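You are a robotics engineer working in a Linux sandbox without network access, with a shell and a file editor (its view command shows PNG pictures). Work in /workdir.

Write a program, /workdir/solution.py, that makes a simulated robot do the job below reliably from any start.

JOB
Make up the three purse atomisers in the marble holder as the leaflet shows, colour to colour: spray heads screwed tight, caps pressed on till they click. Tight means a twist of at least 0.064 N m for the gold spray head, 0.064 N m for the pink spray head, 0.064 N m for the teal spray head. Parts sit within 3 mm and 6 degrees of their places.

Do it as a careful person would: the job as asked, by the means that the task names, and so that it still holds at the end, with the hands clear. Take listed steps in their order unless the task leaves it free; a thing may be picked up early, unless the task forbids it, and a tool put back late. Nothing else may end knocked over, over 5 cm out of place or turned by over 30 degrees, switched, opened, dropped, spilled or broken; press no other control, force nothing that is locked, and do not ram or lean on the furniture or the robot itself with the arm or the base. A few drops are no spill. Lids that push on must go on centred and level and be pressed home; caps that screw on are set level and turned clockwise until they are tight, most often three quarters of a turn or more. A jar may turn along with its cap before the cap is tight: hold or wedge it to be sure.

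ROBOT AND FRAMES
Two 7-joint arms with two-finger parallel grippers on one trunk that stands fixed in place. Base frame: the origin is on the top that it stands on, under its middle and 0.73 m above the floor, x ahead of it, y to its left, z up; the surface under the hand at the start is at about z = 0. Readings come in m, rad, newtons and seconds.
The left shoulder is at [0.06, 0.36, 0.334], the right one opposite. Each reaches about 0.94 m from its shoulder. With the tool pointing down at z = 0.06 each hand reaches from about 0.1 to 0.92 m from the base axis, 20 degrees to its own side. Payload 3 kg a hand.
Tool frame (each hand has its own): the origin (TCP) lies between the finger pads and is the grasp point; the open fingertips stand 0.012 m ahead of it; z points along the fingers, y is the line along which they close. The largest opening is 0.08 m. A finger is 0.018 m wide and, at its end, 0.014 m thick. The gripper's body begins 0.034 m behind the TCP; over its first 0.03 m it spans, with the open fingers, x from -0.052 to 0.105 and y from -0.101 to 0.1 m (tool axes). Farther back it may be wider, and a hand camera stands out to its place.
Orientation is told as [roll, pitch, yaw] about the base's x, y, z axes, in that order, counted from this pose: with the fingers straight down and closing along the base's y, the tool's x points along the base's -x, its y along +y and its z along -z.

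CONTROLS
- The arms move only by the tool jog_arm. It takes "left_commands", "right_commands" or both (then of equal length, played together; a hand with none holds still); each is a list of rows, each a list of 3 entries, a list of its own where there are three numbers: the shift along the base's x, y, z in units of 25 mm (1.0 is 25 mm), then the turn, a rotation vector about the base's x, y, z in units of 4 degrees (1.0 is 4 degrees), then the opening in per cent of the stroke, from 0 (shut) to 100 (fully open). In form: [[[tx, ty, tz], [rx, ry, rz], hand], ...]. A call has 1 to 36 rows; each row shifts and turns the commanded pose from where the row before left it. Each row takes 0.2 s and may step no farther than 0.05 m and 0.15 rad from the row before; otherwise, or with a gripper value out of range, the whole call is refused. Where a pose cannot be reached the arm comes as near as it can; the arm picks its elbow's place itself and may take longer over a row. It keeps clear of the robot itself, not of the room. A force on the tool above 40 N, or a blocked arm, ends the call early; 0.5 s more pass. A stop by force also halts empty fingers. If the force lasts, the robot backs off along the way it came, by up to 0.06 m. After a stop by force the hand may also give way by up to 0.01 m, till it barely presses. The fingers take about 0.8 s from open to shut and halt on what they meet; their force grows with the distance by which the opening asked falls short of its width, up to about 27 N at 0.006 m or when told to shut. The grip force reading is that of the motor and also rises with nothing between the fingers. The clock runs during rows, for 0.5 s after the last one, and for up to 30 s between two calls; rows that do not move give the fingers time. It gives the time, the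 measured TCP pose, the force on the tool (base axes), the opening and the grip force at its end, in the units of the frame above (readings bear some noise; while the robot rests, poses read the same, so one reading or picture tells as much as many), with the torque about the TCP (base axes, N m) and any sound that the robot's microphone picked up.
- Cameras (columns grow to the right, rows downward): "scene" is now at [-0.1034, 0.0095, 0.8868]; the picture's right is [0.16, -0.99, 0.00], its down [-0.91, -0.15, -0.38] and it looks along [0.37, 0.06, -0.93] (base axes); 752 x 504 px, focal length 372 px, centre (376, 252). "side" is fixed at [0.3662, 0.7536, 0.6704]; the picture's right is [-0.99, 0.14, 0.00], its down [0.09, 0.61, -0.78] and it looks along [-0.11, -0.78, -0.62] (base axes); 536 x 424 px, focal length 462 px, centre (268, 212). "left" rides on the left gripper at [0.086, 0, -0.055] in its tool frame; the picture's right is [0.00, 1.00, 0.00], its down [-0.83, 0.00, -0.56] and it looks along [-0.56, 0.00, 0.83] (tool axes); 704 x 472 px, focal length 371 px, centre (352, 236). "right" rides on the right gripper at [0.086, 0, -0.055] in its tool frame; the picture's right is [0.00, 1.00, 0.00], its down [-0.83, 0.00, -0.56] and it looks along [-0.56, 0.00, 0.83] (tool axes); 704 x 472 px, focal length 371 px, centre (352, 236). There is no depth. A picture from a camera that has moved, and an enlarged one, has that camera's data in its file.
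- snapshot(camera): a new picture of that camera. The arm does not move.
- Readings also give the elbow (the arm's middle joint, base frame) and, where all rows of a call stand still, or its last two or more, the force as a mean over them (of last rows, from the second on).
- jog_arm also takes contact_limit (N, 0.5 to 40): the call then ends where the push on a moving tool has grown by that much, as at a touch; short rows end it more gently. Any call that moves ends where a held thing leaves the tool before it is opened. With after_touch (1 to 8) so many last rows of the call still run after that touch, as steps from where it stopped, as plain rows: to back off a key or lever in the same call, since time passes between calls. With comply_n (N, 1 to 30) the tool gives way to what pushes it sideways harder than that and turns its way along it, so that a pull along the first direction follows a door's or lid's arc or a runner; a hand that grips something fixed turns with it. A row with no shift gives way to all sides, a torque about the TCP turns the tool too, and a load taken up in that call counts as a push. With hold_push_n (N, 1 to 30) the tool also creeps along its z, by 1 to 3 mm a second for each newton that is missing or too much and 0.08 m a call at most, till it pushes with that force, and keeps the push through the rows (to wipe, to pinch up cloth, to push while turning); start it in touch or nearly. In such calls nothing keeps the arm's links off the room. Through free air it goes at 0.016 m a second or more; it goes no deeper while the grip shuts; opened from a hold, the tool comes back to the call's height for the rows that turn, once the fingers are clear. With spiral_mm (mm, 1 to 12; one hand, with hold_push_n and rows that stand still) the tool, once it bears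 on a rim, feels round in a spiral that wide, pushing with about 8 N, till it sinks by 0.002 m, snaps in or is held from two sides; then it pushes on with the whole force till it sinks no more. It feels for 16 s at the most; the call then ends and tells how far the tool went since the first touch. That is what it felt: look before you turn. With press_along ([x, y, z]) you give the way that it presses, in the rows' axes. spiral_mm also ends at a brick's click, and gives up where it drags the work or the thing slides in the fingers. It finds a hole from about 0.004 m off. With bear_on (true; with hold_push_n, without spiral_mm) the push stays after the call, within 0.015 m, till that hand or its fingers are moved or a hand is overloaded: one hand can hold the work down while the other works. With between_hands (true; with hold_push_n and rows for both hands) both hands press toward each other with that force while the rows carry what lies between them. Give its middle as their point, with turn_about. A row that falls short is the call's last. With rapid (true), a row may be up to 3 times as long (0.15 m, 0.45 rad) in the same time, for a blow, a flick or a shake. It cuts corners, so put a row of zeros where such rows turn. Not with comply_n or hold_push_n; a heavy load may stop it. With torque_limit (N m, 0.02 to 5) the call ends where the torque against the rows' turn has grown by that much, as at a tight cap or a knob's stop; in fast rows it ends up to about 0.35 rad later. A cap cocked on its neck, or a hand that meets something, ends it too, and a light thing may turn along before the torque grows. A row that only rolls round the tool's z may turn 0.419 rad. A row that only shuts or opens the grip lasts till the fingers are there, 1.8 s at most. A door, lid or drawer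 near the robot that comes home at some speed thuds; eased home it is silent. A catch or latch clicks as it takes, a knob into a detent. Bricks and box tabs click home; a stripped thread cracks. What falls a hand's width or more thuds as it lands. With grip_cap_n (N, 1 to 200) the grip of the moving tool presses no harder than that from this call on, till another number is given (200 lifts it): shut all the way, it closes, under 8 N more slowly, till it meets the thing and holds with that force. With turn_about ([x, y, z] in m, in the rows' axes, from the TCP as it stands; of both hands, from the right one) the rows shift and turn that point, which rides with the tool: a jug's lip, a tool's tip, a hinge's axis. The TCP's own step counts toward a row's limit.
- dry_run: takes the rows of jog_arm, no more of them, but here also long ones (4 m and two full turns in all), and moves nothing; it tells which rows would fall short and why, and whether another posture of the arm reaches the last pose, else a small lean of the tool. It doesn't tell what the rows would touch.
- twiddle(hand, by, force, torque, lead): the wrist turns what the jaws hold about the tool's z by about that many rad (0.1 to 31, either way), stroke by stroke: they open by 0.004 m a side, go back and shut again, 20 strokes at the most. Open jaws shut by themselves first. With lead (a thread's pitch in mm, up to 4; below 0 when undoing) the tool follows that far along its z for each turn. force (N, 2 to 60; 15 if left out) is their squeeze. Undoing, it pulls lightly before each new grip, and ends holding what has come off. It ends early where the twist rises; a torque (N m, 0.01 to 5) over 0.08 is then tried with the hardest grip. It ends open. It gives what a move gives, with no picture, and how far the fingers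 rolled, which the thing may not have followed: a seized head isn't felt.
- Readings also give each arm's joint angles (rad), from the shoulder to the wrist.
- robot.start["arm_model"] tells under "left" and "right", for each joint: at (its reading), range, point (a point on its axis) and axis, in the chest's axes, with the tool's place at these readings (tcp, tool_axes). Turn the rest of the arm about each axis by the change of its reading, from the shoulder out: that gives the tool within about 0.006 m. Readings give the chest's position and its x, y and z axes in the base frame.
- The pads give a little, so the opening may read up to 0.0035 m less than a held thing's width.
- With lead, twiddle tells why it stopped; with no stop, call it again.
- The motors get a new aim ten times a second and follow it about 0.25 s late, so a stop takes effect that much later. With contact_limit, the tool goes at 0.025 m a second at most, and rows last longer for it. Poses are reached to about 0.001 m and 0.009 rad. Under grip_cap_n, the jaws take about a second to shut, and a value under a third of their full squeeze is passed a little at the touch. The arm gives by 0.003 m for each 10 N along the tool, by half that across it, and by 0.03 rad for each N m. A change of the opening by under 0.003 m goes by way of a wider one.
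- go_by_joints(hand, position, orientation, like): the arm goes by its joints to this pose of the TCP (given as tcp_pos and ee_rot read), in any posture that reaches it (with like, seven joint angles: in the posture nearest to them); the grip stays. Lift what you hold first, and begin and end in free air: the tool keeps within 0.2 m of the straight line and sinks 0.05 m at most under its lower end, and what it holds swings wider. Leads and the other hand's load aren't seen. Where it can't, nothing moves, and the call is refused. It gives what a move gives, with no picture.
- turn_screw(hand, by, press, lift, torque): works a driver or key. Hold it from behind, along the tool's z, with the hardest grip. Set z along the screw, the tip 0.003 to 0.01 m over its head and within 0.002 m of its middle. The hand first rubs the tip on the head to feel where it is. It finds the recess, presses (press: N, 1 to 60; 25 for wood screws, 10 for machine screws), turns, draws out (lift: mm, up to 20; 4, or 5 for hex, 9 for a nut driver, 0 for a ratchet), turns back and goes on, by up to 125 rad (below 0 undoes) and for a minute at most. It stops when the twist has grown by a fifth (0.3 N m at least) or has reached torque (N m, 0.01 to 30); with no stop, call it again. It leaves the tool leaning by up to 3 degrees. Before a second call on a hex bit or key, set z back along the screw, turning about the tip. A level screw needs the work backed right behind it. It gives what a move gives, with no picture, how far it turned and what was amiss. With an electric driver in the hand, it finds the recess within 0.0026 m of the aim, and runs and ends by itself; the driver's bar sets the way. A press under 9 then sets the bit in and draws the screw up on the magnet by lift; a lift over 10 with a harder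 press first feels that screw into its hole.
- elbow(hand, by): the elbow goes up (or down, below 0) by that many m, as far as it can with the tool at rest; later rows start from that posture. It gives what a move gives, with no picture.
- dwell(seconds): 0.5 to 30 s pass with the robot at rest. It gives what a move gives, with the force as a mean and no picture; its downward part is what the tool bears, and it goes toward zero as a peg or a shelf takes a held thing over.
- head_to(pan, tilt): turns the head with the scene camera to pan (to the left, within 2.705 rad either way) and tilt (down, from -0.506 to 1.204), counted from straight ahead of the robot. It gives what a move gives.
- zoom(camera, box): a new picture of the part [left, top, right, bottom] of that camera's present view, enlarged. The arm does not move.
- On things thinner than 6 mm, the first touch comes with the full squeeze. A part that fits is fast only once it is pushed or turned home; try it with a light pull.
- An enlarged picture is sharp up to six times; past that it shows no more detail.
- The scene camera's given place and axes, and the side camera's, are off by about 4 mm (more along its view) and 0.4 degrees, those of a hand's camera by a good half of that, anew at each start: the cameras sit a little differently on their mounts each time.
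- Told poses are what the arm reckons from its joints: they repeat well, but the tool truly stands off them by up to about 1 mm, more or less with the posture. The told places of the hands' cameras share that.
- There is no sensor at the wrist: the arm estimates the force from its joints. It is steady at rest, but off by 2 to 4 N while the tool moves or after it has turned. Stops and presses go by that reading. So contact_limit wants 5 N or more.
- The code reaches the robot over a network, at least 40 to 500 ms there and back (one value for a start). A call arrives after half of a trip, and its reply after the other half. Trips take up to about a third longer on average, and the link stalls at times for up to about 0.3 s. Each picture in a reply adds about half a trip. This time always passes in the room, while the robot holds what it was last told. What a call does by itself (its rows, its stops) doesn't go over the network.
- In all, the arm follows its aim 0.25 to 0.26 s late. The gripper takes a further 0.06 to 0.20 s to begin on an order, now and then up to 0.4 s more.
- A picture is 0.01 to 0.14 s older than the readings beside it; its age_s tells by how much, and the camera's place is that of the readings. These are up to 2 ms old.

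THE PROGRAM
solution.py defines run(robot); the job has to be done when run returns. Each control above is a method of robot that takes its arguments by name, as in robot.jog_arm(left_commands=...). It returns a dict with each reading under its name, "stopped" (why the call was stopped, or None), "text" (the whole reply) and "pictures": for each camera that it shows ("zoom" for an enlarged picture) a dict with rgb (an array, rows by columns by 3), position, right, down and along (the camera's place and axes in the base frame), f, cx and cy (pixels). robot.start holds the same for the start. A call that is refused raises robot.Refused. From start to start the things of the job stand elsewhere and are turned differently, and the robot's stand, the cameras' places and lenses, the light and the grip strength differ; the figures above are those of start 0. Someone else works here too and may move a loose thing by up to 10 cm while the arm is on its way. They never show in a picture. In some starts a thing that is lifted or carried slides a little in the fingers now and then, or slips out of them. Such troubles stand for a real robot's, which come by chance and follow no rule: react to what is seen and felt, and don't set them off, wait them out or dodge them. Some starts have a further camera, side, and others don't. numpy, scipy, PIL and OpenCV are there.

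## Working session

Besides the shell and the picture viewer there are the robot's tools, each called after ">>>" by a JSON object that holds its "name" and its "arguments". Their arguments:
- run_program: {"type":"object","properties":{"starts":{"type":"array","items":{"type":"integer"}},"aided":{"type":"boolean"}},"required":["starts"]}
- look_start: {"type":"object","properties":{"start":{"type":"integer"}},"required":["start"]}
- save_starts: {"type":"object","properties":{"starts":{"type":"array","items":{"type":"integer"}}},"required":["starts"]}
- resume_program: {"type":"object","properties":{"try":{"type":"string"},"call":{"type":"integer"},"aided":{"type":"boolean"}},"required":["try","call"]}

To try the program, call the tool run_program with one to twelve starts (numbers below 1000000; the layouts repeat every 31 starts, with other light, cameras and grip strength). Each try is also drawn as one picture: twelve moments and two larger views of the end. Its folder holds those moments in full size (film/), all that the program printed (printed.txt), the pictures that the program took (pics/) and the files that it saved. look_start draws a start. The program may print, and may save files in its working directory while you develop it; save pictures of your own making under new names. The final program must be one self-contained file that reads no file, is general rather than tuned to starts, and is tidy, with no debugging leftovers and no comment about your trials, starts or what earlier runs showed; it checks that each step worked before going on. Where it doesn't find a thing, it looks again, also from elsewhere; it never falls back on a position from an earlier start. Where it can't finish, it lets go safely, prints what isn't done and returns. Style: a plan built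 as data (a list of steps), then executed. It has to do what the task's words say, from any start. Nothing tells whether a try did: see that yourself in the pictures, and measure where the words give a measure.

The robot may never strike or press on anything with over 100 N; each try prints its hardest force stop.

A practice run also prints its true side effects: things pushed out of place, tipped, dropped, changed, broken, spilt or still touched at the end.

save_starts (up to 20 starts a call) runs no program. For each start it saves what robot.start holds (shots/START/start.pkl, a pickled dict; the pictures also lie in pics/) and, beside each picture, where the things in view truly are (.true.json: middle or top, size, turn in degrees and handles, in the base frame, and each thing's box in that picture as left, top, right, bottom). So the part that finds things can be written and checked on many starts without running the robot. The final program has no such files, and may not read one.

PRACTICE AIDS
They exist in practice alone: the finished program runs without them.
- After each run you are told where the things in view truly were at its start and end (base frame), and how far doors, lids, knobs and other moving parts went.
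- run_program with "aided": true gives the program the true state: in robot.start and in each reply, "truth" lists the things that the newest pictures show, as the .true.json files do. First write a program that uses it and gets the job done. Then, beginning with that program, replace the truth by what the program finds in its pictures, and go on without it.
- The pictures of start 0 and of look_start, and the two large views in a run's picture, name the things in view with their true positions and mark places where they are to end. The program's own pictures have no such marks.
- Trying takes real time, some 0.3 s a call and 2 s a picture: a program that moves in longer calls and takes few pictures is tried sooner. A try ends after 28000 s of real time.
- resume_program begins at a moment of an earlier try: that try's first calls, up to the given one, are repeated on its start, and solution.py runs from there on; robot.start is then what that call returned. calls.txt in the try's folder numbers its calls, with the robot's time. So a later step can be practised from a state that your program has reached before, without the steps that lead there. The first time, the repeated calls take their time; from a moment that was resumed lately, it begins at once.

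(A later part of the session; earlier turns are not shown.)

```bash
cd /workdir && cat src/i_job.py; cat tmp/dbg.py tmp/ed.py tmp/lib.py tmp/fk.sh
```

```text
# ---------------------------------------------------------------- the job

IN_HAND = (3 * MM, 0.5 * MM, 3 * MM, 0.7 * DEG, 4 * DEG, 0.7 * DEG)
IN_PLACE = (3 * MM, 3 * MM, 0.3 * MM, 0.05 * DEG, 0.05 * DEG, 2 * DEG)


class Job:
    """The steps of the job.  Each checks its outcome and raises Trouble if it is not right."""

    def __init__(self, robot):
        self.robot = robot
        self.cell = Cell(robot)
        self.survey = Survey(self.cell)
        self.grips = Grips(self.cell)
        self.clicked = set()

    def holding(self):
        return next((arm for arm in self.cell.arms if arm.held), None)

    def take(self, part, grip, stations):
        """Looks at the part from close by, and grips it."""
        cell = self.cell
        station = cell.go_above(stations)
        arm, expected = station.arm, part.pose
        view = arm.look(carry(part.pose, part.corners), 8 * MM)
        share = refit(part, [view, part.view], cell.things(part), 7 * MM)[0]
        print("take", arm.side, six(grip), share); compare(part); show(view, [part], "take", cell.things())  #DBG
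        if share < 0.55:
            raise Trouble(f"the {part.kind} is not where it was seen")
        tool = part.pose @ inverse(expected) @ station.tool
        way = arm.pose[2, 3] - tool[2, 3]
        arm.asked = MEASURES[part.kind].opening
        arm.jog(raised(tool, way - 5 * MM), 2 * MM)
        if arm.feel_down(arm.pose[2, 3] - tool[2, 3]) > 4 * MM:
            raise Trouble(f"the fingers met something beside the {part.kind}")
        arm.set_fingers(0, grip_cap_n=18 if part.kind == "refill" else 200)
        if not 10 * MM < arm.opening < 33 * MM:
            raise Trouble(f"the fingers did not close on the {part.kind}")
        cell.loose.remove(part)
        arm.hold(part)

    def let_go(self, arm):
        part, arm.held = arm.held, None
        arm.set_fingers(MEASURES[part.kind].opening)

    def bring(self, arm, targets, but=()):
        """Brings the held part above one of the targets; gives the tool pose at that target."""
        stations = self.grips.stations([arm], arm.held.kind, targets, inverse(arm.grasp), but, arm.balls())
        return self.cell.go_above(stations).tool if stations else None

    def set_down(self, arm, targets):
        tool = self.bring(arm, targets) if targets else None
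        if tool is None:
            tool = self.bring(arm, self.grips.resting_poses(arm.held))
        if tool is None:
            raise Trouble(f"there is no room to set the {arm.held.kind} down")
        if arm.feel_down(arm.pose[2, 3] - tool[2, 3] - 6 * MM) < 2 * MM:
            arm.feel_down(0.025, 6, 1.5 * MM)
        self.let_go(arm)

    def make_handy(self, part, colour):
        """Moves a part that cannot be fitted from where it lies, or else the part in its way."""
        targets = self.grips.handy_poses(part, colour)
        way = next(self.grips.carrying_ways(part, targets), None)
        neighbours = sorted(self.cell.loose, key=lambda other: length(other.middle - part.middle))[1:]
        while not way and neighbours:
            other = neighbours.pop(0)
            if any(self.grips.fitting_ways(part, colour, but=[other])) \
                    or any(self.grips.carrying_ways(part, targets, [other])):
                aside = self.grips.resting_poses(other)
                way = next(self.grips.carrying_ways(other, aside), None)
                part, targets = (other, aside) if way else (part, targets)
        if not way:
            raise Trouble(f"no grip is found on the {part.kind}")
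        print("! moving", part.colour, part.kind)  #DBG
        self.take(part, *way)
        self.set_down(self.holding(), targets)
        self.survey.renew()

    def fetch(self, kind, colour):
        for _ in range(4):
            parts = sorted(self.survey.find(kind, colour), key=lambda part: tilt(part.pose))
            for part in parts:
                for way in self.grips.fitting_ways(part, colour):
                    return self.take(part, *way)
            self.make_handy(parts[0], colour)
        raise Trouble(f"the {kind} does not come to lie so that it can be fitted")

    def sight_held(self, arm, view):
        """Measures how the part sits in the fingers; it may have slid or swung in them."""
        part, best = arm.held, (0, None)
        for slide, swing in ((0, 0), (6, 0), (0, 12), (0, -12), (12, 0), (-6, 0), (0, 25), (0, -25)):
            guess = raised(arm.pose @ turn(0, swing * DEG, 0) @ arm.grasp, -slide * MM)
            pose, shares = fit_pose(part.shape, guess, [view], arm.pose, IN_HAND, 4 * MM, self.cell.things())
            best = max(best, (shares[0], pose), key=lambda pair: pair[0])
            if best[0] > 0.72:
                break
        print("held", round(best[0], 2), slide, swing, six(inverse(part.pose) @ best[1]) if best[0] else 0)  #DBG
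        if best[0] < 0.45:
            show(view, [part], "lost", self.cell.things())  #DBG
            raise Trouble(f"the {part.kind} is not seen in the fingers")
        part.pose = best[1]
        arm.hold(part)

    def align(self, arm, base, on_base):
        """Brings the held part just over its seat, given in the frame of the thing under it."""
        cell, part = self.cell, arm.held
        measures = MEASURES[part.kind]
        depth = measures.mouth - measures.seat
        pose = base.pose
        for _ in range(4):
            mouth = shift((pose @ on_base)[:2, 3], measures.mouth)
            view = arm.look(np.vstack([carry(part.pose, part.corners), carry(mouth, oblong(0, 0, 44, 44, -35))]))
            self.sight_held(arm, view)
            pose, shares = fit_pose(base.shape, raised(pose, base.pose[2, 3] - pose[2, 3]), [view], mouth,
                                    IN_PLACE, 5 * MM, [part, *cell.things(base)])
            seen = Thing(base.kind, base.colour, pose); print("base", shares); compare(part); compare(seen); show(view, [part, seen], "align", cell.things(base))  #DBG
            if shares[0] < 0.45:
                raise Trouble(f"the {base.kind} is not where it was seen")
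            goal = raised(pose @ on_base @ inverse(arm.grasp), depth + 4 * MM)
            change = length((goal @ arm.grasp - part.pose)[:3, 3])
            arm.settle(goal)
            print("change", round(change * 1000, 2), "miss", six(inverse(goal) @ arm.pose))  #DBG
            if change < 2 * MM:
                return
        raise Trouble(f"the {part.kind} does not come to rest over its seat")

    def insert(self, arm, colour, tool):
        """Lowers the held part onto its seat, and lets go once it has gone deep enough."""
        part = arm.held
        measures = MEASURES[part.kind]
        base = [self.cell.holder, *self.cell.stacks[colour]][measures.base]
        on_base = inverse(base.pose) @ tool @ arm.grasp
        if arm.feel_down(part.pose[2, 3] - measures.mouth - 0.018) > 3 * MM:
            raise Trouble(f"the {part.kind} met something above its seat")
        for _ in range(3):
            self.align(arm, base, on_base)
            start, arm.heard_click = arm.pose, False
            beyond, limit = (6 * MM, 15) if part.kind == "cap" else (3 * MM, 7)
            short = arm.feel_down(measures.mouth - measures.seat + 4 * MM + beyond, limit, 2.5 * MM) - beyond
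            print("short", round(short * 1000, 1))  #DBG
            if short < measures.slack:
                if part.kind == "cap" and arm.heard_click:
                    self.clicked.add(colour)
                return self.let_go(arm)
            print("! stuck", part.kind, colour, round(short * 1000, 1))  #DBG
            arm.jog(start, 5 * MM)
        raise Trouble(f"the {part.kind} does not go home")

    def check_seat(self, arm, part, seat):
        """Lifts the empty hand a little, and looks whether the part is at its seat."""
        arm.jog(raised(arm.pose, 0.04), 0.015)
        part.pose = seat
        view = arm.look(carry(seat, part.corners), 5 * MM)
        pose, shares = fit_pose(part.shape, seat, [view], shift(part.middle),
                                (2 * MM, 2 * MM, 2 * MM, DEG, DEG, 2 * DEG), 4 * MM, self.cell.things(part))
        seen = Thing(part.kind, part.colour, pose); print("seat", shares, six(inverse(seat) @ pose)); compare(seen); show(view, [seen], "seat", self.cell.things(part))  #DBG
        if shares[0] < 0.4 or abs(pose[2, 3] - seat[2, 3]) > 3 * MM or tilt(pose) > 6 * DEG:
            raise Trouble(f"the {part.kind} is not seen at its seat")

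    def fit(self, kind, colour):
        """Puts a part of that kind onto the stack of that colour."""
        cell = self.cell
        if not self.holding():
            self.fetch(kind, colour)
        arm = self.holding()
        part, seat = arm.held, cell.seat(kind, colour)
        tool = self.bring(arm, [seat], cell.stacks[colour])
        if tool is None:
            raise Trouble(f"the {kind} cannot be fitted as it is held")
        try:
            self.insert(arm, colour, tool)
        except Slipped:                     # it may have fallen into place
            print("! slipped over the seat")  #DBG
            arm.set_fingers(MEASURES[kind].opening)
        self.check_seat(arm, part, seat)
        cell.stacks[colour].append(part)

    def go_onto(self, part, height, hand):
        """Brings an empty hand down, centred on a fitted part, to that height over its underside."""
        cell = self.cell
        tools = tools_on(part.kind, [part.pose], shift(0, 0, height) @ FINGERS_DOWN)
        stations = cell.stations(cell.arms, tools, hand, cell.rises(tools, hand), but=cell.stacks[part.colour])
        stations.sort(key=lambda station: station.cost + length(station.above - station.arm.q) / 4)
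        station = cell.go_above(stations)
        arm = station.arm
        view = arm.look(carry(part.pose, part.corners), 5 * MM)
        pose, shares = fit_pose(part.shape, part.pose, [view], shift(part.middle), IN_PLACE, 5 * MM, cell.things(part))
        seen = Thing(part.kind, part.colour, pose); print("onto", shares, arm.q); compare(seen); show(view, [seen], "onto", self.cell.things(part))  #DBG
        if shares[0] < 0.45:
            raise Trouble(f"the {part.kind} is not where it was seen")
        tool = pose @ inverse(part.pose) @ station.tool
        arm.asked = MEASURES["head"].opening if part.kind == "head" else 0
        arm.settle(raised(tool, arm.pose[2, 3] - tool[2, 3]))
        if arm.feel_down(arm.pose[2, 3] - tool[2, 3]) > 2 * MM:
            raise Trouble(f"the fingers met something beside the {part.kind}")
        return arm

    def screw(self, colour):
        """Turns the head till the twist stays; for more leverage its wide skirt is gripped."""
        head = self.cell.stacks[colour][2]
        hand = swept(hand_balls(MEASURES["head"].opening), np.linspace(0, TWIST_STROKE, 7))
        for height in (0.026, 0.0165):
            arm = self.go_onto(head, height, hand)
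            for _ in range(9):
                text = arm.read(self.robot.twiddle(hand=arm.side, by=TWIST_STROKE, force=20,
                                                   torque=TWIST, lead=PITCH_MM))["text"]
                if "rose to the torque" in text and float(re.search(r"rolled: (\S+)", text)[1]) < 0.4:
                    return self.check_seat(arm, head, raised(self.cell.seat("head", colour), -3 * MM))
        raise Trouble("the head does not get tight")

    def press(self, colour):
        """Presses on a cap that has not clicked while it was set on."""
        if colour in self.clicked:
            return
        print("! pressing")  #DBG
        cap = self.cell.stacks[colour][3]
        arm = self.go_onto(cap, 0.057, hand_balls(0))
        arm.heard_click = False
        left_over = arm.feel_down(0.018, 22, 1.5 * MM)
        if not arm.heard_click and left_over > 11 * MM:
            raise Trouble("the cap does not click")
        self.check_seat(arm, cap, cap.pose)

    def recover(self):
        """Opens empty hands, sets down what is held, and finds everything anew."""
        for arm in self.cell.arms:
            if not arm.held and arm.asked < 0.03:
                arm.set_fingers(arm.opening + 0.012)
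        if self.survey.calibrated:
            self.survey.renew()

    def put_away(self):
        if self.holding():
            self.set_down(self.holding(), None)

    def clear_hands(self):
        self.put_away()
        self.cell.park_both()

    def look_over_table(self):
        self.survey.calibrate()
        self.survey.renew()

    def attempt(self, step):
        """Does a step, with fresh looks between the attempts; gives None, or why it failed."""
        reason = None
        for count in range(ATTEMPTS):
            try:
                if count % 2 == 0 and self.holding():
                    self.put_away()
                if count:
                    self.recover()
                print("==", step.name, STATE["calls"])  #DBG
                return step.action(self, *step.arguments)
            except (Trouble, self.robot.Refused) as trouble:
                reason = str(trouble)
                print("!", STATE["calls"], step.name, reason)  #DBG
        return reason


# ---------------------------------------------------------------- the plan

ATTEMPTS = 8
TWIST = 0.085           # N m; a head is tight from 0.064 on
TWIST_STROKE = 1.6      # rad
PITCH_MM = 2


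@dataclass
class Step:
    name: str
    action: object
    arguments: tuple = ()
    colour: str = None      # the atomiser it belongs to; without one, all later steps need it


def make_plan():
    plan = [Step("look over the table", Job.look_over_table)]
    for kind, colour in itertools.product(KINDS, COLOURS):
        plan.append(Step(f"fit the {kind} of the {colour} atomiser", Job.fit, (kind, colour), colour))
        if kind == "head":
            plan.append(Step(f"screw the {colour} head tight", Job.screw, (colour,), colour))
        if kind == "cap":
            plan.append(Step(f"press the {colour} cap till it clicks", Job.press, (colour,), colour))
    return plan


def run(robot):
    job = Job(robot)
    failed = set()
    for step in make_plan():
        reason = "an earlier step failed" if failed & {None, step.colour} else job.attempt(step)
        if reason:
            failed.add(step.colour)
            print(f"Not done: {step.name} ({reason}).")
    reason = job.attempt(Step("clear the hands", Job.clear_hands))
    if reason:
        print(f"Not done: clear the hands ({reason}).")
    elif not failed:
        print("All three atomisers are made up.")

import sys, pickle, time
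np.set_printoptions(precision=2, suppress=True, linewidth=200)
STATE = {"truth": [], "n": 0, "calls": 0, "t": 0}
def six(T): return np.r_[T[:3, 3] * 1000, Rotation.from_matrix(T[:3, :3]).as_rotvec() / DEG]
def compare(t, tag=""):
    c = [x for x in STATE["truth"] if t.kind in x["name"].split() and (t.colour or "") in x["name"]]
    mid = carry(t.pose, [0, 0, 0.042]) if t.kind == "refill" else t.middle
    s = f"  {tag} {t.colour} {t.kind} at {(mid * 1000).round(1)} tilt {tilt(t.pose) / DEG:.1f}"
    if c:
        x = min(c, key=lambda x: length(t.middle - x["centre"]))
        s += f" | err {((mid - x['centre']) * 1000).round(1)} true tilt {x['tilt']}"
        if t.kind in ("case", "holder"): s += f" dyaw {(heading(t.pose[:, 0]) / DEG - x['yaw'] + 45) % 90 - 45:.1f}"
        else: s += f" yaw {x['yaw']}"
        s += "".join(f" {k}={v}" for k, v in x.items() if k not in ("name", "centre", "size", "yaw", "tilt", "foot_top_z", "box"))
    print(s)
def show(v, things, tag, others=()):
    im = np.clip(v.rgb[..., ::-1] * 1.2, 0, 255).astype(np.uint8).copy()
    for t in things:
        seen = inverse(v.pose) @ t.pose
        P, n, pa = outline(v, t.shape, seen, [o for o in [*others, *things] if o is not t])
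        if not len(P): continue
        fl = v.flatten(carry(seen, P)); o, s = find_edges(v, fl, n, pa, 3)
        for a, c, d in zip(fl, o, s):
            cv2.circle(im, tuple(np.round(a * 16).astype(int)), 12, (0, 255, 0) if d > 0.035 and abs(c) < 1.5 else (0, 0, 255), -1, cv2.LINE_AA, 4)
    STATE["n"] += 1
    name = f"v{STATE['calls']:03d}_{STATE['n']:03d}_{tag}"
    cv2.imwrite(name + ".jpg", im)
    pickle.dump(dict(png=cv2.imencode(".png", v.rgb)[1], f=v.f, centre=v.centre, pose=v.pose, told=v.told, white=v.white,
                     riders=[(r.pose, r.corners[:, 1].max() * 2 - 0.056) for r in v.riders], truth=STATE["truth"],
                     things=[(t.kind, t.colour, t.pose) for t in things], others=[(t.kind, t.colour, t.pose) for t in others]), open(name + ".pkl", "wb"))
class Spy:
    def __init__(s, robot):
        s.robot = robot; s.start = robot.start; s.Refused = robot.Refused; STATE["truth"] = robot.start.get("truth") or []
    def __getattr__(s, name):
        def call(**k):
            STATE["calls"] += 1
            r = getattr(s.robot, name)(**k)
            if r.get("truth"): STATE["truth"] = r["truth"]
            if "time_s" in r:
                STATE["t"] = r["time_s"]
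                side = k.get("hand") or ("left" if "left_commands" in k else "right")
                extra = [l for l in r["text"].split("\n") if not l.startswith(("left_", "right_", "chest", "head", "time_s", "left joints allow", "right joints allow"))]
                opts = {a: b for a, b in k.items() if a not in ("left_commands", "right_commands", "position", "orientation", "like", "hand")}
                if extra or opts or r["stopped"]:
                    print(f"    #{STATE['calls']} t{r['time_s']} {name} {side[0]} {opts} p{np.array(r[side + '_tcp_pos']) * 1000} F{r[side + '_ft_force']} M{r[side + '_moment']} o{r[side + '_opening'] * 1000:.1f} g{r[side + '_finger_force']}", extra or r["stopped"] or "")
            return r
        return call
_run = run
def run(robot):
    t = time.time(); out = sys.stdout; sys.stdout = open("log.txt", "w", buffering=1)
    try:
        _run(Spy(robot))
    finally:
        print("real", round(time.time() - t), "cpu", round(time.process_time())); sys.stdout = out
        print("".join(l for l in open("log.txt") if l.startswith(("!", "real", "Not done", "All ")))[-900:])
def rep(f,*pairs):
    f='/workdir/src/'+f;s=open(f).read()
    for a,b in zip(pairs[::2],pairs[1::2]):
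        assert s.count(a)==1,(s.count(a),a)
        s=s.replace(a,b)
    open(f,'w').write(s)
def between(f,a,b,new):
    f='/workdir/src/'+f;s=open(f).read();assert s.count(a)==1,a
    i=s.index(a);j=s.index(b,i+len(a)) if b else len(s)
    open(f,'w').write(s[:i]+new+s[j:])
import sys,pickle,json,glob,time,os; sys.path.insert(0,'/workdir/tmp')
from mont import mont
exec(compile(''.join(open(f).read() for f in sorted(glob.glob('/workdir/src/[a-z]_*.py'))),'/workdir/tmp/all.py','exec'))
open('/workdir/tmp/all.py','w').write(''.join(open(f).read() for f in sorted(glob.glob('/workdir/src/[a-z]_*.py'))))
np.set_printoptions(precision=3,suppress=True,linewidth=170)
def load(f):
    j=json.load(open(f[:-4]+'.json'));j['rgb']=cv2.imread(f)[...,::-1].copy();return j
def mosaic_of(d,first=0):
    T=[load(f) for f in sorted(glob.glob(d+'/pics/*zoom.png'))];T=[t for t in T if t['rgb'].shape[1]==752][first:first+6]
    return dict(T[0],rgb=np.vstack([np.hstack([t['rgb'] for t in T[k:k+3]]) for k in (0,3)]))
def truth(s):
    out={}
    for t in sorted(glob.glob('/workdir/shots/*/pics/*.true.json')):
        if int(t.split('/')[3])%31==s%31:
            for x in json.load(open(t))['things']: out[(x['name'],round(x['centre'][1],2))]=x
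    return list(out.values())
def six(T): return np.r_[T[:3,3]*1000,Rotation.from_matrix(T[:3,:3]).as_rotvec()/DEG]
def draw(v,things,im=None,others=()):
    if im is None: im=np.clip(v.rgb[...,::-1]*1.25,0,255).astype(np.uint8).copy()
    for t in things:
        seen=inverse(v.pose)@t.pose;P,n,pa=outline(v,t.shape,seen,others)
        if t.kind in('leaflet','holder'):
            cv2.polylines(im,[cv2.convexHull(v.flatten(carry(seen,t.solids[0].corners)).astype(np.int32))],True,(0,255,255),1)
        if not len(P): continue
        fl=v.flatten(carry(seen,P));o,s=find_edges(v,fl,n,pa,3)
        for a,b,c,d in zip(fl,n,o,s):
            cv2.circle(im,tuple(np.round(a*16).astype(int)),8,(0,255,0) if d>0.035 and abs(c)<1.5 else (0,0,255),-1,cv2.LINE_AA,4)
    return im
#!/bin/bash
# fk.sh "drop seed" layouts...
cd /workdir/tmp; export OMP_NUM_THREADS=1 OPENBLAS_NUM_THREADS=1; A=$1; shift
printf '%s\n' "$@" | xargs -P2 -I{} sh -c "python3 fake.py {} $A > /tmp/fk_{}.txt 2>&1"
for n in "$@"; do echo "--- $n"; grep -E '^(!|real|Not done|All )' /tmp/fk/$n/log.txt | grep -v -e 'earlier step' -e 'pressing' | cut -c1-130 | uniq | head -${MAX:-9}; grep -A99 Traceback /tmp/fk_$n.txt | tail -7; done
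```

```bash
cd /workdir && cat tmp/fake.py tmp/t4.py; ls runs shots | head -80
```

```text
# kinematic stand-in for the robot: python3 fake.py layout [drop probability] [seed]
import os,sys
os.makedirs('/tmp/fk',exist_ok=True)
from t4 import *
import lib
RGB={'gold':(200,160,50),'pink':(210,90,120),'teal':(20,130,130),None:(190,190,190),'amber':(170,115,25),'wood':(190,165,135),'silver':(235,235,235),'black':(30,30,30),'hollow':(45,45,45)}
class Fake:
    class Refused(Exception): pass
    def __init__(s,n,drop=0,seed=0):
        s.w=world(n).cell;s.start=dict(s.w.robot.start);s.drop=drop;s.rng=np.random.default_rng(seed)
        s.A={a.side:a for a in s.w.arms};s.parts=s.w.loose;s.tw=0
        for a in s.w.arms: a.read(s.start);a.pose=a.chain.tool_poses(a.q[None])[0]
        for p in s.parts:
            lo=carry(p.pose,p.corners)[:,2].min()
            if lo<0.002:p.pose=raised(p.pose,-lo)
    def reply(s,text='',stopped=None):
        r=dict(text=text,stopped=stopped,time_s=0)
        for k,a in s.A.items():
            r.update({k+'_tcp_pos':a.pose[:3,3],k+'_ee_rot':Rotation.from_matrix((a.pose@FINGERS_DOWN)[:3,:3]).as_euler('xyz'),k+'_joint angles':a.q,k+'_opening':a.opening,k+'_ft_force':0,k+'_moment':0,k+'_finger_force':0})
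        r['truth']=[dict(name=f'{p.colour or ""} {p.kind}',centre=p.middle,tilt=round(tilt(p.pose)/DEG),yaw=heading(p.pose[:,0])/DEG) for p in s.parts+[s.w.holder]]
        return r
    def put(s,a,q):
        a.q=q;a.pose=a.chain.tool_poses(q[None])[0]
        if a.held:a.held.pose=a.pose@a.grasp
    def floor(s,p):
        if tilt(p.pose)<.1:
            for c in COLOURS:
                if length((s.w.seat(p.kind,c)-p.pose)[:2,3])<.003: return p.pose[2,3]-MEASURES[p.kind].seat
        return carry(p.pose,p.corners)[:,2].min()
    def rest(s,p,t=None,yaw=None,at=None):
        T={'case':(0,90,180),'refill':(0,90),'head':(0,101),'cap':(0,90,180)}[p.kind];at=p.middle if at is None else at
        if t is None:t=min(T,key=lambda t:abs(t-tilt(p.pose)/DEG));yaw=heading(p.pose[:,2] if t%180 else p.pose[:,0])
        p.pose=turn(0,0,yaw)@turn(0,t*DEG,0);p.pose=shift((at-p.middle)[:2],-carry(p.pose,p.corners)[:,2].min())@p.pose
    def go_by_joints(s,hand,like,**k):
        a=s.A[hand]
        if a.held and s.rng.random()<s.drop:
            s.put(a,a.q+s.rng.random()*(np.array(like)-a.q));p=a.held;a.held=None;a.opening=0;m=p.middle
            for _ in range(999):
                s.rest(p,s.rng.choice({'case':(90,),'refill':(90,),'head':(101,),'cap':(90,90,180)}[p.kind]),s.rng.random()*6.3,m+s.rng.normal(0,.04,3))
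                if min(t.distance(np.vstack([carry(p.pose,p.corners),p.middle])).min() for t in s.w.things(p))>0:break
            print('! DROP',p.kind,p.middle,tilt(p.pose)/DEG)
            return s.reply('left the tool','left the tool')
        s.put(a,np.array(like));return s.reply()
    def jog_arm(s,left_commands=None,right_commands=None,dry=False,**k):
        a=s.A['left' if left_commands else 'right'];rows=left_commands or right_commands;assert len(rows)<=36;T=a.pose.copy();text='';q=a.q
        for t,r,h in rows:
            assert length(t)*.025<=.05 and length(r)*4*DEG<=.15
            T[:3,:3]=(turn(np.array(r)*4*DEG)@T)[:3,:3];T[:3,3]+=np.array(t)*.025
            q,ok=a.chain.solve(T[None],q[None]);q=q[0]
            if dry: text+='' if ok[0] else 'would fall short';continue
            if not ok[0]:print('! FAKE falls short')
            s.put(a,q)
            if a.held and t[2]<0 and s.floor(a.held)<0:
                s.put(a,a.chain.solve(raised(T,-s.floor(a.held))[None],q[None])[0][0]);return s.reply('heard: snap'*(s.rng.random()<.7),'force')
            if h==0 and not a.held and a.opening>0:
                p=min(s.parts,key=lambda p:p.distance(carry(a.pose,[[0,0,.008]]))[0]);a.opening=0
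                if p.distance(carry(a.pose,[[0,0,.008]]))[0]<0:a.hold(p);a.opening=.02
            elif h>0:
                a.opening=h*.0008
                if a.held and carry(a.held.pose,a.held.corners)[:,2].min()<.004:s.rest(a.held)
                elif a.held:a.held.pose=raised(a.held.pose,-s.floor(a.held))
                a.held=None
        return s.reply(text)
    def dry_run(s,**k): return dict(text=s.jog_arm(dry=True,**k)['text'])
    def dwell(s,**k): return s.reply()
    def twiddle(s,hand,by,**k):
        p=min([p for p in s.parts if p.kind=='head'],key=lambda p:length(p.middle-s.A[hand].pose[:3,3]))
        d=min(by,max(0,(p.pose[2,3]-.068)/.002*6.28));p.pose=raised(p.pose,-d/6.28*.002)
        return s.reply(f'fingers rolled: {d:.3f}\n'+'stopped: the twist at the wrist rose to the torque asked for'*int(d<by))
    def snapshot(s,camera): return dict(pictures={camera:s.zoom(camera,None)['pictures']['zoom']})
    def zoom(s,camera,box):
        P=dict(s.start['pictures'][camera]);H,W=P['rgb'].shape[:2]
        if camera!='scene':P.update(zip(("right","down","along","position"),(s.A[camera].pose@HAND_CAMERA)[:3].T))
        if box:z=W/(box[2]-box[0]);P.update(f=P['f']*z,cx=(P['cx']-box[0])*z,cy=(P['cy']-box[1])*z)
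        Q=dict(P,f=P['f']*2,cx=P['cx']*2,cy=P['cy']*2);im=np.full((2*H,2*W,3),140,np.uint8);v=View(Q);w=s.w
        spots=[Thing('x',None,w.leaflet.pose,[Block(c,(x-7,x+7),(-5,-4),(z-9,z+9),frame=SHEET)]) for c,L in LEAFLET_SPOTS.items() for x,z in L]
        for t in [w.leaflet,*spots,*w.boards,w.holder,*sorted(s.parts,key=lambda p:-length(p.middle-v.pose[:3,3]))]:
            if t.kind=='refill' and abs(t.pose[2,3]-.012)<.002:t=Thing('x',None,t.pose,[Drum('amber',8.35,66,70.5),t.shape[1]])
            paint_over(im,v,t,lambda p:RGB[p.paint])
            if t.kind=='cap' and carry(inverse(t.pose),v.pose[:3,3])[2]<0:paint_over(im,v,Thing('x',None,t.pose,[Drum('hollow',8,-.1,0)]),lambda p:tuple(c//2 for c in RGB[t.colour]))
        P['rgb']=cv2.resize(im,(W,H),interpolation=cv2.INTER_AREA);return dict(pictures={'zoom':P})
if __name__=='__main__':
    exec(open('/workdir/tmp/dbg.py').read(),lib.__dict__);n=int(sys.argv[1]);d=f'/tmp/fk/{n}';os.system(f'rm -rf {d}');os.makedirs(d);os.chdir(d)
    if 'SHOW' not in os.environ: lib.show=lambda *a:0
    print('layout',n);lib.run(Fake(n,*map(eval,sys.argv[2:])))
# offline feasibility of upright layouts
from lib import *
class R:
    Refused=KeyError
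    def __init__(s,n): s.start=pickle.load(open(f'/workdir/shots/{n}/start.pkl','rb'))
def world(n):
    job=Job(R(n));c=job.cell
    for x in truth(n):
        w=x['name'].split();k='board' if 'board' in w else w[-1];col=w[0] if w[0] in COLOURS else None
        p=np.array(x['centre']);Y=turn(0,0,x['yaw']*DEG)
        if k=='leaflet':
            t=Thing(k,None,Y);t.pose=shift(p[:2],0)@Y@shift(0,-0.095,0);c.leaflet=t
            v=View(job.robot.start['pictures']['scene']);v.white=white_of(v.rgb);l=find_leaflet(v,paint_maps(v))
            if l and 0: print(six(inverse(t.pose)@l.pose))
        elif k=='holder': c.holder=Thing(k,None,shift(p[:2],0)@Y)
        elif k=='board': c.boards.append(Thing(k,None,shift(p[:2],0)@Y))
        else:
            t=Thing(k,col,Y@turn(0,x['tilt']*DEG,0));t.pose=shift(p-t.middle-(k=='refill')*0.002*UP)@t.pose;c.loose.append(t)
    for a in c.arms: a.q=PARKED.copy()
    return job
if __name__=='__main__':
  for n in map(int,sys.argv[1:]):
    job=world(n);c=job.cell;t0=time.time();out=[]
    for kind,col in itertools.product(KINDS,COLOURS):
        ps=[p for p in c.loose if (p.kind,p.colour)==part_key(kind,col)]
        w=None
        for p in ps:
            w=next(job.grips.fitting_ways(p,col),None)
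            if w: break
        if not ps: p=Thing(kind,col,np.eye(4));out.append('?')
        else:
            c.loose.remove(p)
            out.append(f"{w[1][0].arm.side[0]}{180-tilt(w[0])/DEG:.0f}/{w[1][0].cost:.1f}"+("" if w[1][0].parked[0]==.1 else f"p{w[1][0].parked[0]}") if w else f'NONE({col} {kind} {tilt(p.pose)/DEG:.0f})')
        p.pose=c.seat(kind,col);c.stacks[col].append(p)
        if kind=='head':
            hand=swept(hand_balls(.04),np.linspace(0,1.6,7))
            for h in (.026,.0165):
                tools=tools_on('head',[p.pose],shift(0,0,h)@FINGERS_DOWN)
                st=c.stations(c.arms,tools,hand,c.rises(tools,hand),but=c.stacks[col]);out[-1]+=f's{len(st)}'
            p.pose=raised(p.pose,-.003)
    print(n,' '.join(out),round(time.time()-t0),flush=True)
runs:
003_start0
004_start2
005_start2
006_start0
006_start1
006_start11
006_start19
006_start20
006_start22
006_start8
006_start9
007_start2
008_start2
009_start33
010_start33
011_start2
011_start3
011_start6
011_start9
012_start2
012_start3
012_start6
012_start9
013_start9

shots:
0
1
10
11
12
13
14
15
16
17
18
19
2
20
21
22
23
24
25
26
27
28
29
3
30
31
32
33
4
40
5
50
6
62
63
7
8
9
```

View /workdir/start0/pics/000_scene.png

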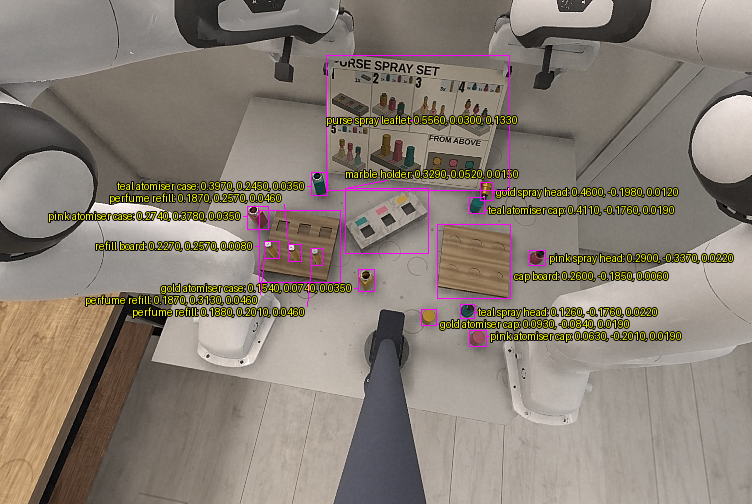

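```bash
cd /workdir && ls runs/012_start9 | head -70 | tr '\n' ' '; echo; for s in 2 3 6 9; do ls runs/012_start$s/*align.pkl | wc -l; done; grep -v '^    #' runs/012_start2/log.txt | sed -n 1,60p | cut -c1-170
```

```text
calls.txt film film.png log.txt pics printed.txt solution.py v029_001_over.jpg v029_001_over.pkl v032_002_take.jpg v032_002_take.pkl v040_003_align.jpg v040_003_align.pkl v044_004_align.jpg v044_004_align.pkl v050_005_align.jpg v050_005_align.pkl v055_006_seat.jpg v055_006_seat.pkl v060_007_take.jpg v060_007_take.pkl v068_008_align.jpg v068_008_align.pkl v070_009_align.jpg v070_009_align.pkl v076_010_align.jpg v076_010_align.pkl v083_011_seat.jpg v083_011_seat.pkl v088_012_take.jpg v088_012_take.pkl v099_013_over.jpg v099_013_over.pkl v103_014_take.jpg v103_014_take.pkl v114_015_over.jpg v114_015_over.pkl v118_016_take.jpg v118_016_take.pkl v129_017_over.jpg v129_017_over.pkl v133_018_take.jpg v133_018_take.pkl v144_019_over.jpg v144_019_over.pkl v148_020_take.jpg v148_020_take.pkl v159_021_over.jpg v159_021_over.pkl v163_022_take.jpg v163_022_take.pkl v174_023_over.jpg v174_023_over.pkl v178_024_take.jpg v178_024_take.pkl v189_025_over.jpg v189_025_over.pkl v193_026_take.jpg v193_026_take.pkl v199_027_take.jpg v199_027_take.pkl v207_028_align.jpg v207_028_align.pkl v211_029_align.jpg v211_029_align.pkl v216_030_seat.jpg v216_030_seat.pkl v219_031_take.jpg v219_031_take.pkl v227_032_align.jpg 
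22
30
37
19
== look over the table 0
posture off [ 0.79  0.15  0.08  2.45 -0.02  0.54 -0.79] [ 0.69  0.15  0.18  2.45 -0.05  0.54 -0.77]
posture off [ 0.79  0.15  0.08  2.45 -0.02  0.54 -2.79] [ 0.72  0.15  0.15  2.45 -0.04  0.55 -2.77]
calib left [-8.52 -6.14 -0.04  0.02 -0.02 -0.38] [ 0.26  2.82 -2.65 -0.11  0.07  0.06] [0.98 1.   1.  ]
   None holder at [363.5 -18.   15. ] tilt 0.0 | err [ 0.5 -0.  -0. ] true tilt 0 dyaw -0.4
posture off [ 0.76  0.09  0.08  2.54 -0.01  0.51 -0.79] [ 0.71  0.09  0.13  2.55 -0.03  0.5  -0.78]
posture off [ 0.76  0.09  0.08  2.54 -0.01  0.51 -2.79] [ 0.69  0.09  0.15  2.54 -0.02  0.51 -2.78]
calib right [ 0.14  0.09 -0.03 -0.04 -0.03 -0.34] [ 3.07 -0.88 -4.56 -0.11  0.15  0.02] [1. 1. 1.]
   None holder at [363.6 -17.9  14.9] tilt 0.0 | err [ 0.6  0.1 -0.1] true tilt 0 dyaw -0.7
calib scene [ 1.47  1.79 -5.4  -0.34  0.26  0.48] [1.0]
   None holder at [363.5 -17.9  15. ] tilt 0.0 | err [ 0.5  0.1 -0. ] true tilt 0 dyaw -0.7
   pink cap at [ 444.  -269.3   18.7] tilt 0.0 | err [-1.  -1.3 -0.3] true tilt 0 yaw 85.0
   pink head at [ 301.3 -371.5   22.3] tilt 0.0 | err [-1.7 -0.5  0.3] true tilt 0 yaw 110.0
   teal head at [ 373.9 -117.5   21.7] tilt 0.0 | err [-0.1 -0.5 -0.3] true tilt 0 yaw 115.0
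   teal cap at [ 431.6 -138.7   17.1] tilt 0.0 | err [ 0.6 -0.7 -1.9] true tilt 0 yaw -150.0
   gold head at [ 203.4 -121.3   22.3] tilt 0.0 | err [-0.6  0.7  0.3] true tilt 0 yaw -4.0
   teal case at [442.  218.   31.9] tilt 0.1 | err [ 3.   1.  -3.1] true tilt 0 dyaw -0.4
   gold cap at [197.6 -55.7  19.3] tilt 0.1 | err [-0.4  0.3  0.3] true tilt 0 yaw 173.0
   pink case at [183.8 194.7  34.3] tilt 0.1 | err [ 0.8  0.7 -0.7] true tilt 0 dyaw -0.1
   None refill at [259.2 200.3  45.1] tilt 0.6 | err [ 1.2  1.3 -0.9] true tilt 0 yaw -82.0
   gold case at [181.1 307.2  33.6] tilt 0.0 | err [ 2.1  2.2 -1.4] true tilt 0 dyaw -0.1
   None refill at [251.9 256.3  45. ] tilt 0.5 | err [ 1.9  2.3 -1. ] true tilt 0 yaw -82.0
   None refill at [244.9 312.2  44.9] tilt 1.0 | err [ 1.9  2.2 -1.1] true tilt 0 yaw -82.0
== fit the case of the gold atomiser 29
right hand would fall short: row 2, 3, 4 (row 2: the arm would meet the robot's body; short by 0.008 m and 0.0 rad; no clear posture reaches the last pose from here; it d
right hand would fall short: row 2, 3 (row 2: the arm would meet the robot's body; short by 0.02 m and 0.0 rad; no clear posture reaches the last pose from here; it does 
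right hand would fall short: row 2, 3 (row 2: the arm would meet the robot's body; short by 0.018 m and 0.0 rad; no clear posture reaches the last pose from here; it does
right hand would fall short: row 2, 3 (row 2: the arm would meet the robot's body; short by 0.017 m and 0.0 rad; no clear posture reaches the last pose from here; it does
! 38 fit the case of the gold atomiser no arm reaches the place
   None holder at [363.5 -17.9  15. ] tilt 0.0 | err [ 0.5  0.1 -0. ] true tilt 0 dyaw -0.7
   pink cap at [ 444.  -269.3   18.7] tilt 0.0 | err [-1.  -1.3 -0.3] true tilt 0 yaw 85.0
   pink head at [ 301.3 -371.5   22.3] tilt 0.0 | err [-1.7 -0.5  0.3] true tilt 0 yaw 110.0
   teal head at [ 373.9 -117.5   21.6] tilt 0.0 | err [-0.1 -0.5 -0.4] true tilt 0 yaw 115.0
   teal cap at [ 431.7 -138.7   17. ] tilt 0.0 | err [ 0.7 -0.7 -2. ] true tilt 0 yaw -150.0
   gold head at [ 203.4 -121.3   22.3] tilt 0.0 | err [-0.6  0.7  0.3] true tilt 0 yaw -4.0
   teal case at [441.9 218.   31.9] tilt 0.1 | err [ 2.9  1.  -3.1] true tilt 0 dyaw -0.3
   gold cap at [197.6 -55.7  19.3] tilt 0.1 | err [-0.4  0.3  0.3] true tilt 0 yaw 173.0
   pink case at [183.8 194.7  34.4] tilt 0.1 | err [ 0.8  0.7 -0.6] true tilt 0 dyaw -0.2
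   None refill at [259.2 200.4  45.1] tilt 0.6 | err [ 1.2  1.4 -0.9] true tilt 0 yaw -82.0
   gold case at [181.2 307.2  33.5] tilt 0.0 | err [ 2.2  2.2 -1.5] true tilt 0 dyaw -0.1
   None refill at [251.9 256.4  45. ] tilt 0.5 | err [ 1.9  2.4 -1. ] true tilt 0 yaw -82.0
   None refill at [244.8 312.2  44.9] tilt 1.0 | err [ 1.8  2.2 -1.1] true tilt 0 yaw -82.0
== fit the case of the gold atomiser 47
right hand would fall short: row 2, 3, 4 (row 2: the arm would meet the robot's body; short by 0.008 m and 0.0 rad; no clear posture reaches the last pose from here; it d
right hand would fall short: row 2, 3 (row 2: the arm would meet the robot's body; short by 0.02 m and 0.0 rad; no clear posture reaches the last pose from here; it does 
right hand would fall short: row 2, 3 (row 2: the arm would meet the robot's body; short by 0.019 m and 0.0 rad; no clear posture reaches the last pose from here; it does
right hand would fall short: row 2, 3 (row 2: the arm would meet the robot's body; short by 0.018 m and 0.0 rad; no clear posture reaches the last pose from here; it does
! 56 fit the case of the gold atomiser no arm reaches the place
   None holder at [363.5 -18.   15. ] tilt 0.0 | err [ 0.5  0.  -0. ] true tilt 0 dyaw -0.7
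   pink cap at [ 443.9 -269.4   18.7] tilt 0.0 | err [-1.1 -1.4 -0.3] true tilt 0 yaw 85.0
   pink head at [ 301.3 -371.6   22.3] tilt 0.0 | err [-1.7 -0.6  0.3] true tilt 0 yaw 110.0
   teal head at [ 373.9 -117.6   21.6] tilt 0.0 | err [-0.1 -0.6 -0.4] true tilt 0 yaw 115.0
   teal cap at [ 431.7 -138.8   17. ] tilt 0.0 | err [ 0.7 -0.8 -2. ] true tilt 0 yaw -150.0
   gold head at [ 203.4 -121.4   22.3] tilt 0.0 | err [-0.6  0.6  0.3] true tilt 0 yaw -4.0
   teal case at [441.9 217.9  31.9] tilt 0.1 | err [ 2.9  0.9 -3.1] true tilt 0 dyaw -0.3
   gold cap at [197.6 -55.8  19.3] tilt 0.1 | err [-0.4  0.2  0.3] true tilt 0 yaw 173.0
   pink case at [183.8 194.6  34.3] tilt 0.1 | err [ 0.8  0.6 -0.7] true tilt 0 dyaw -0.1
   None refill at [259.2 200.2  45.2] tilt 0.6 | err [ 1.2  1.2 -0.8] true tilt 0 yaw -82.0
   gold case at [181.2 307.1  33.4] tilt 0.0 | err [ 2.2  2.1 -1.6] true tilt 0 dyaw -0.3
   None refill at [251.9 256.2  45. ] tilt 0.4 | err [ 1.9  2.2 -1. ] true tilt 0 yaw -82.0
```

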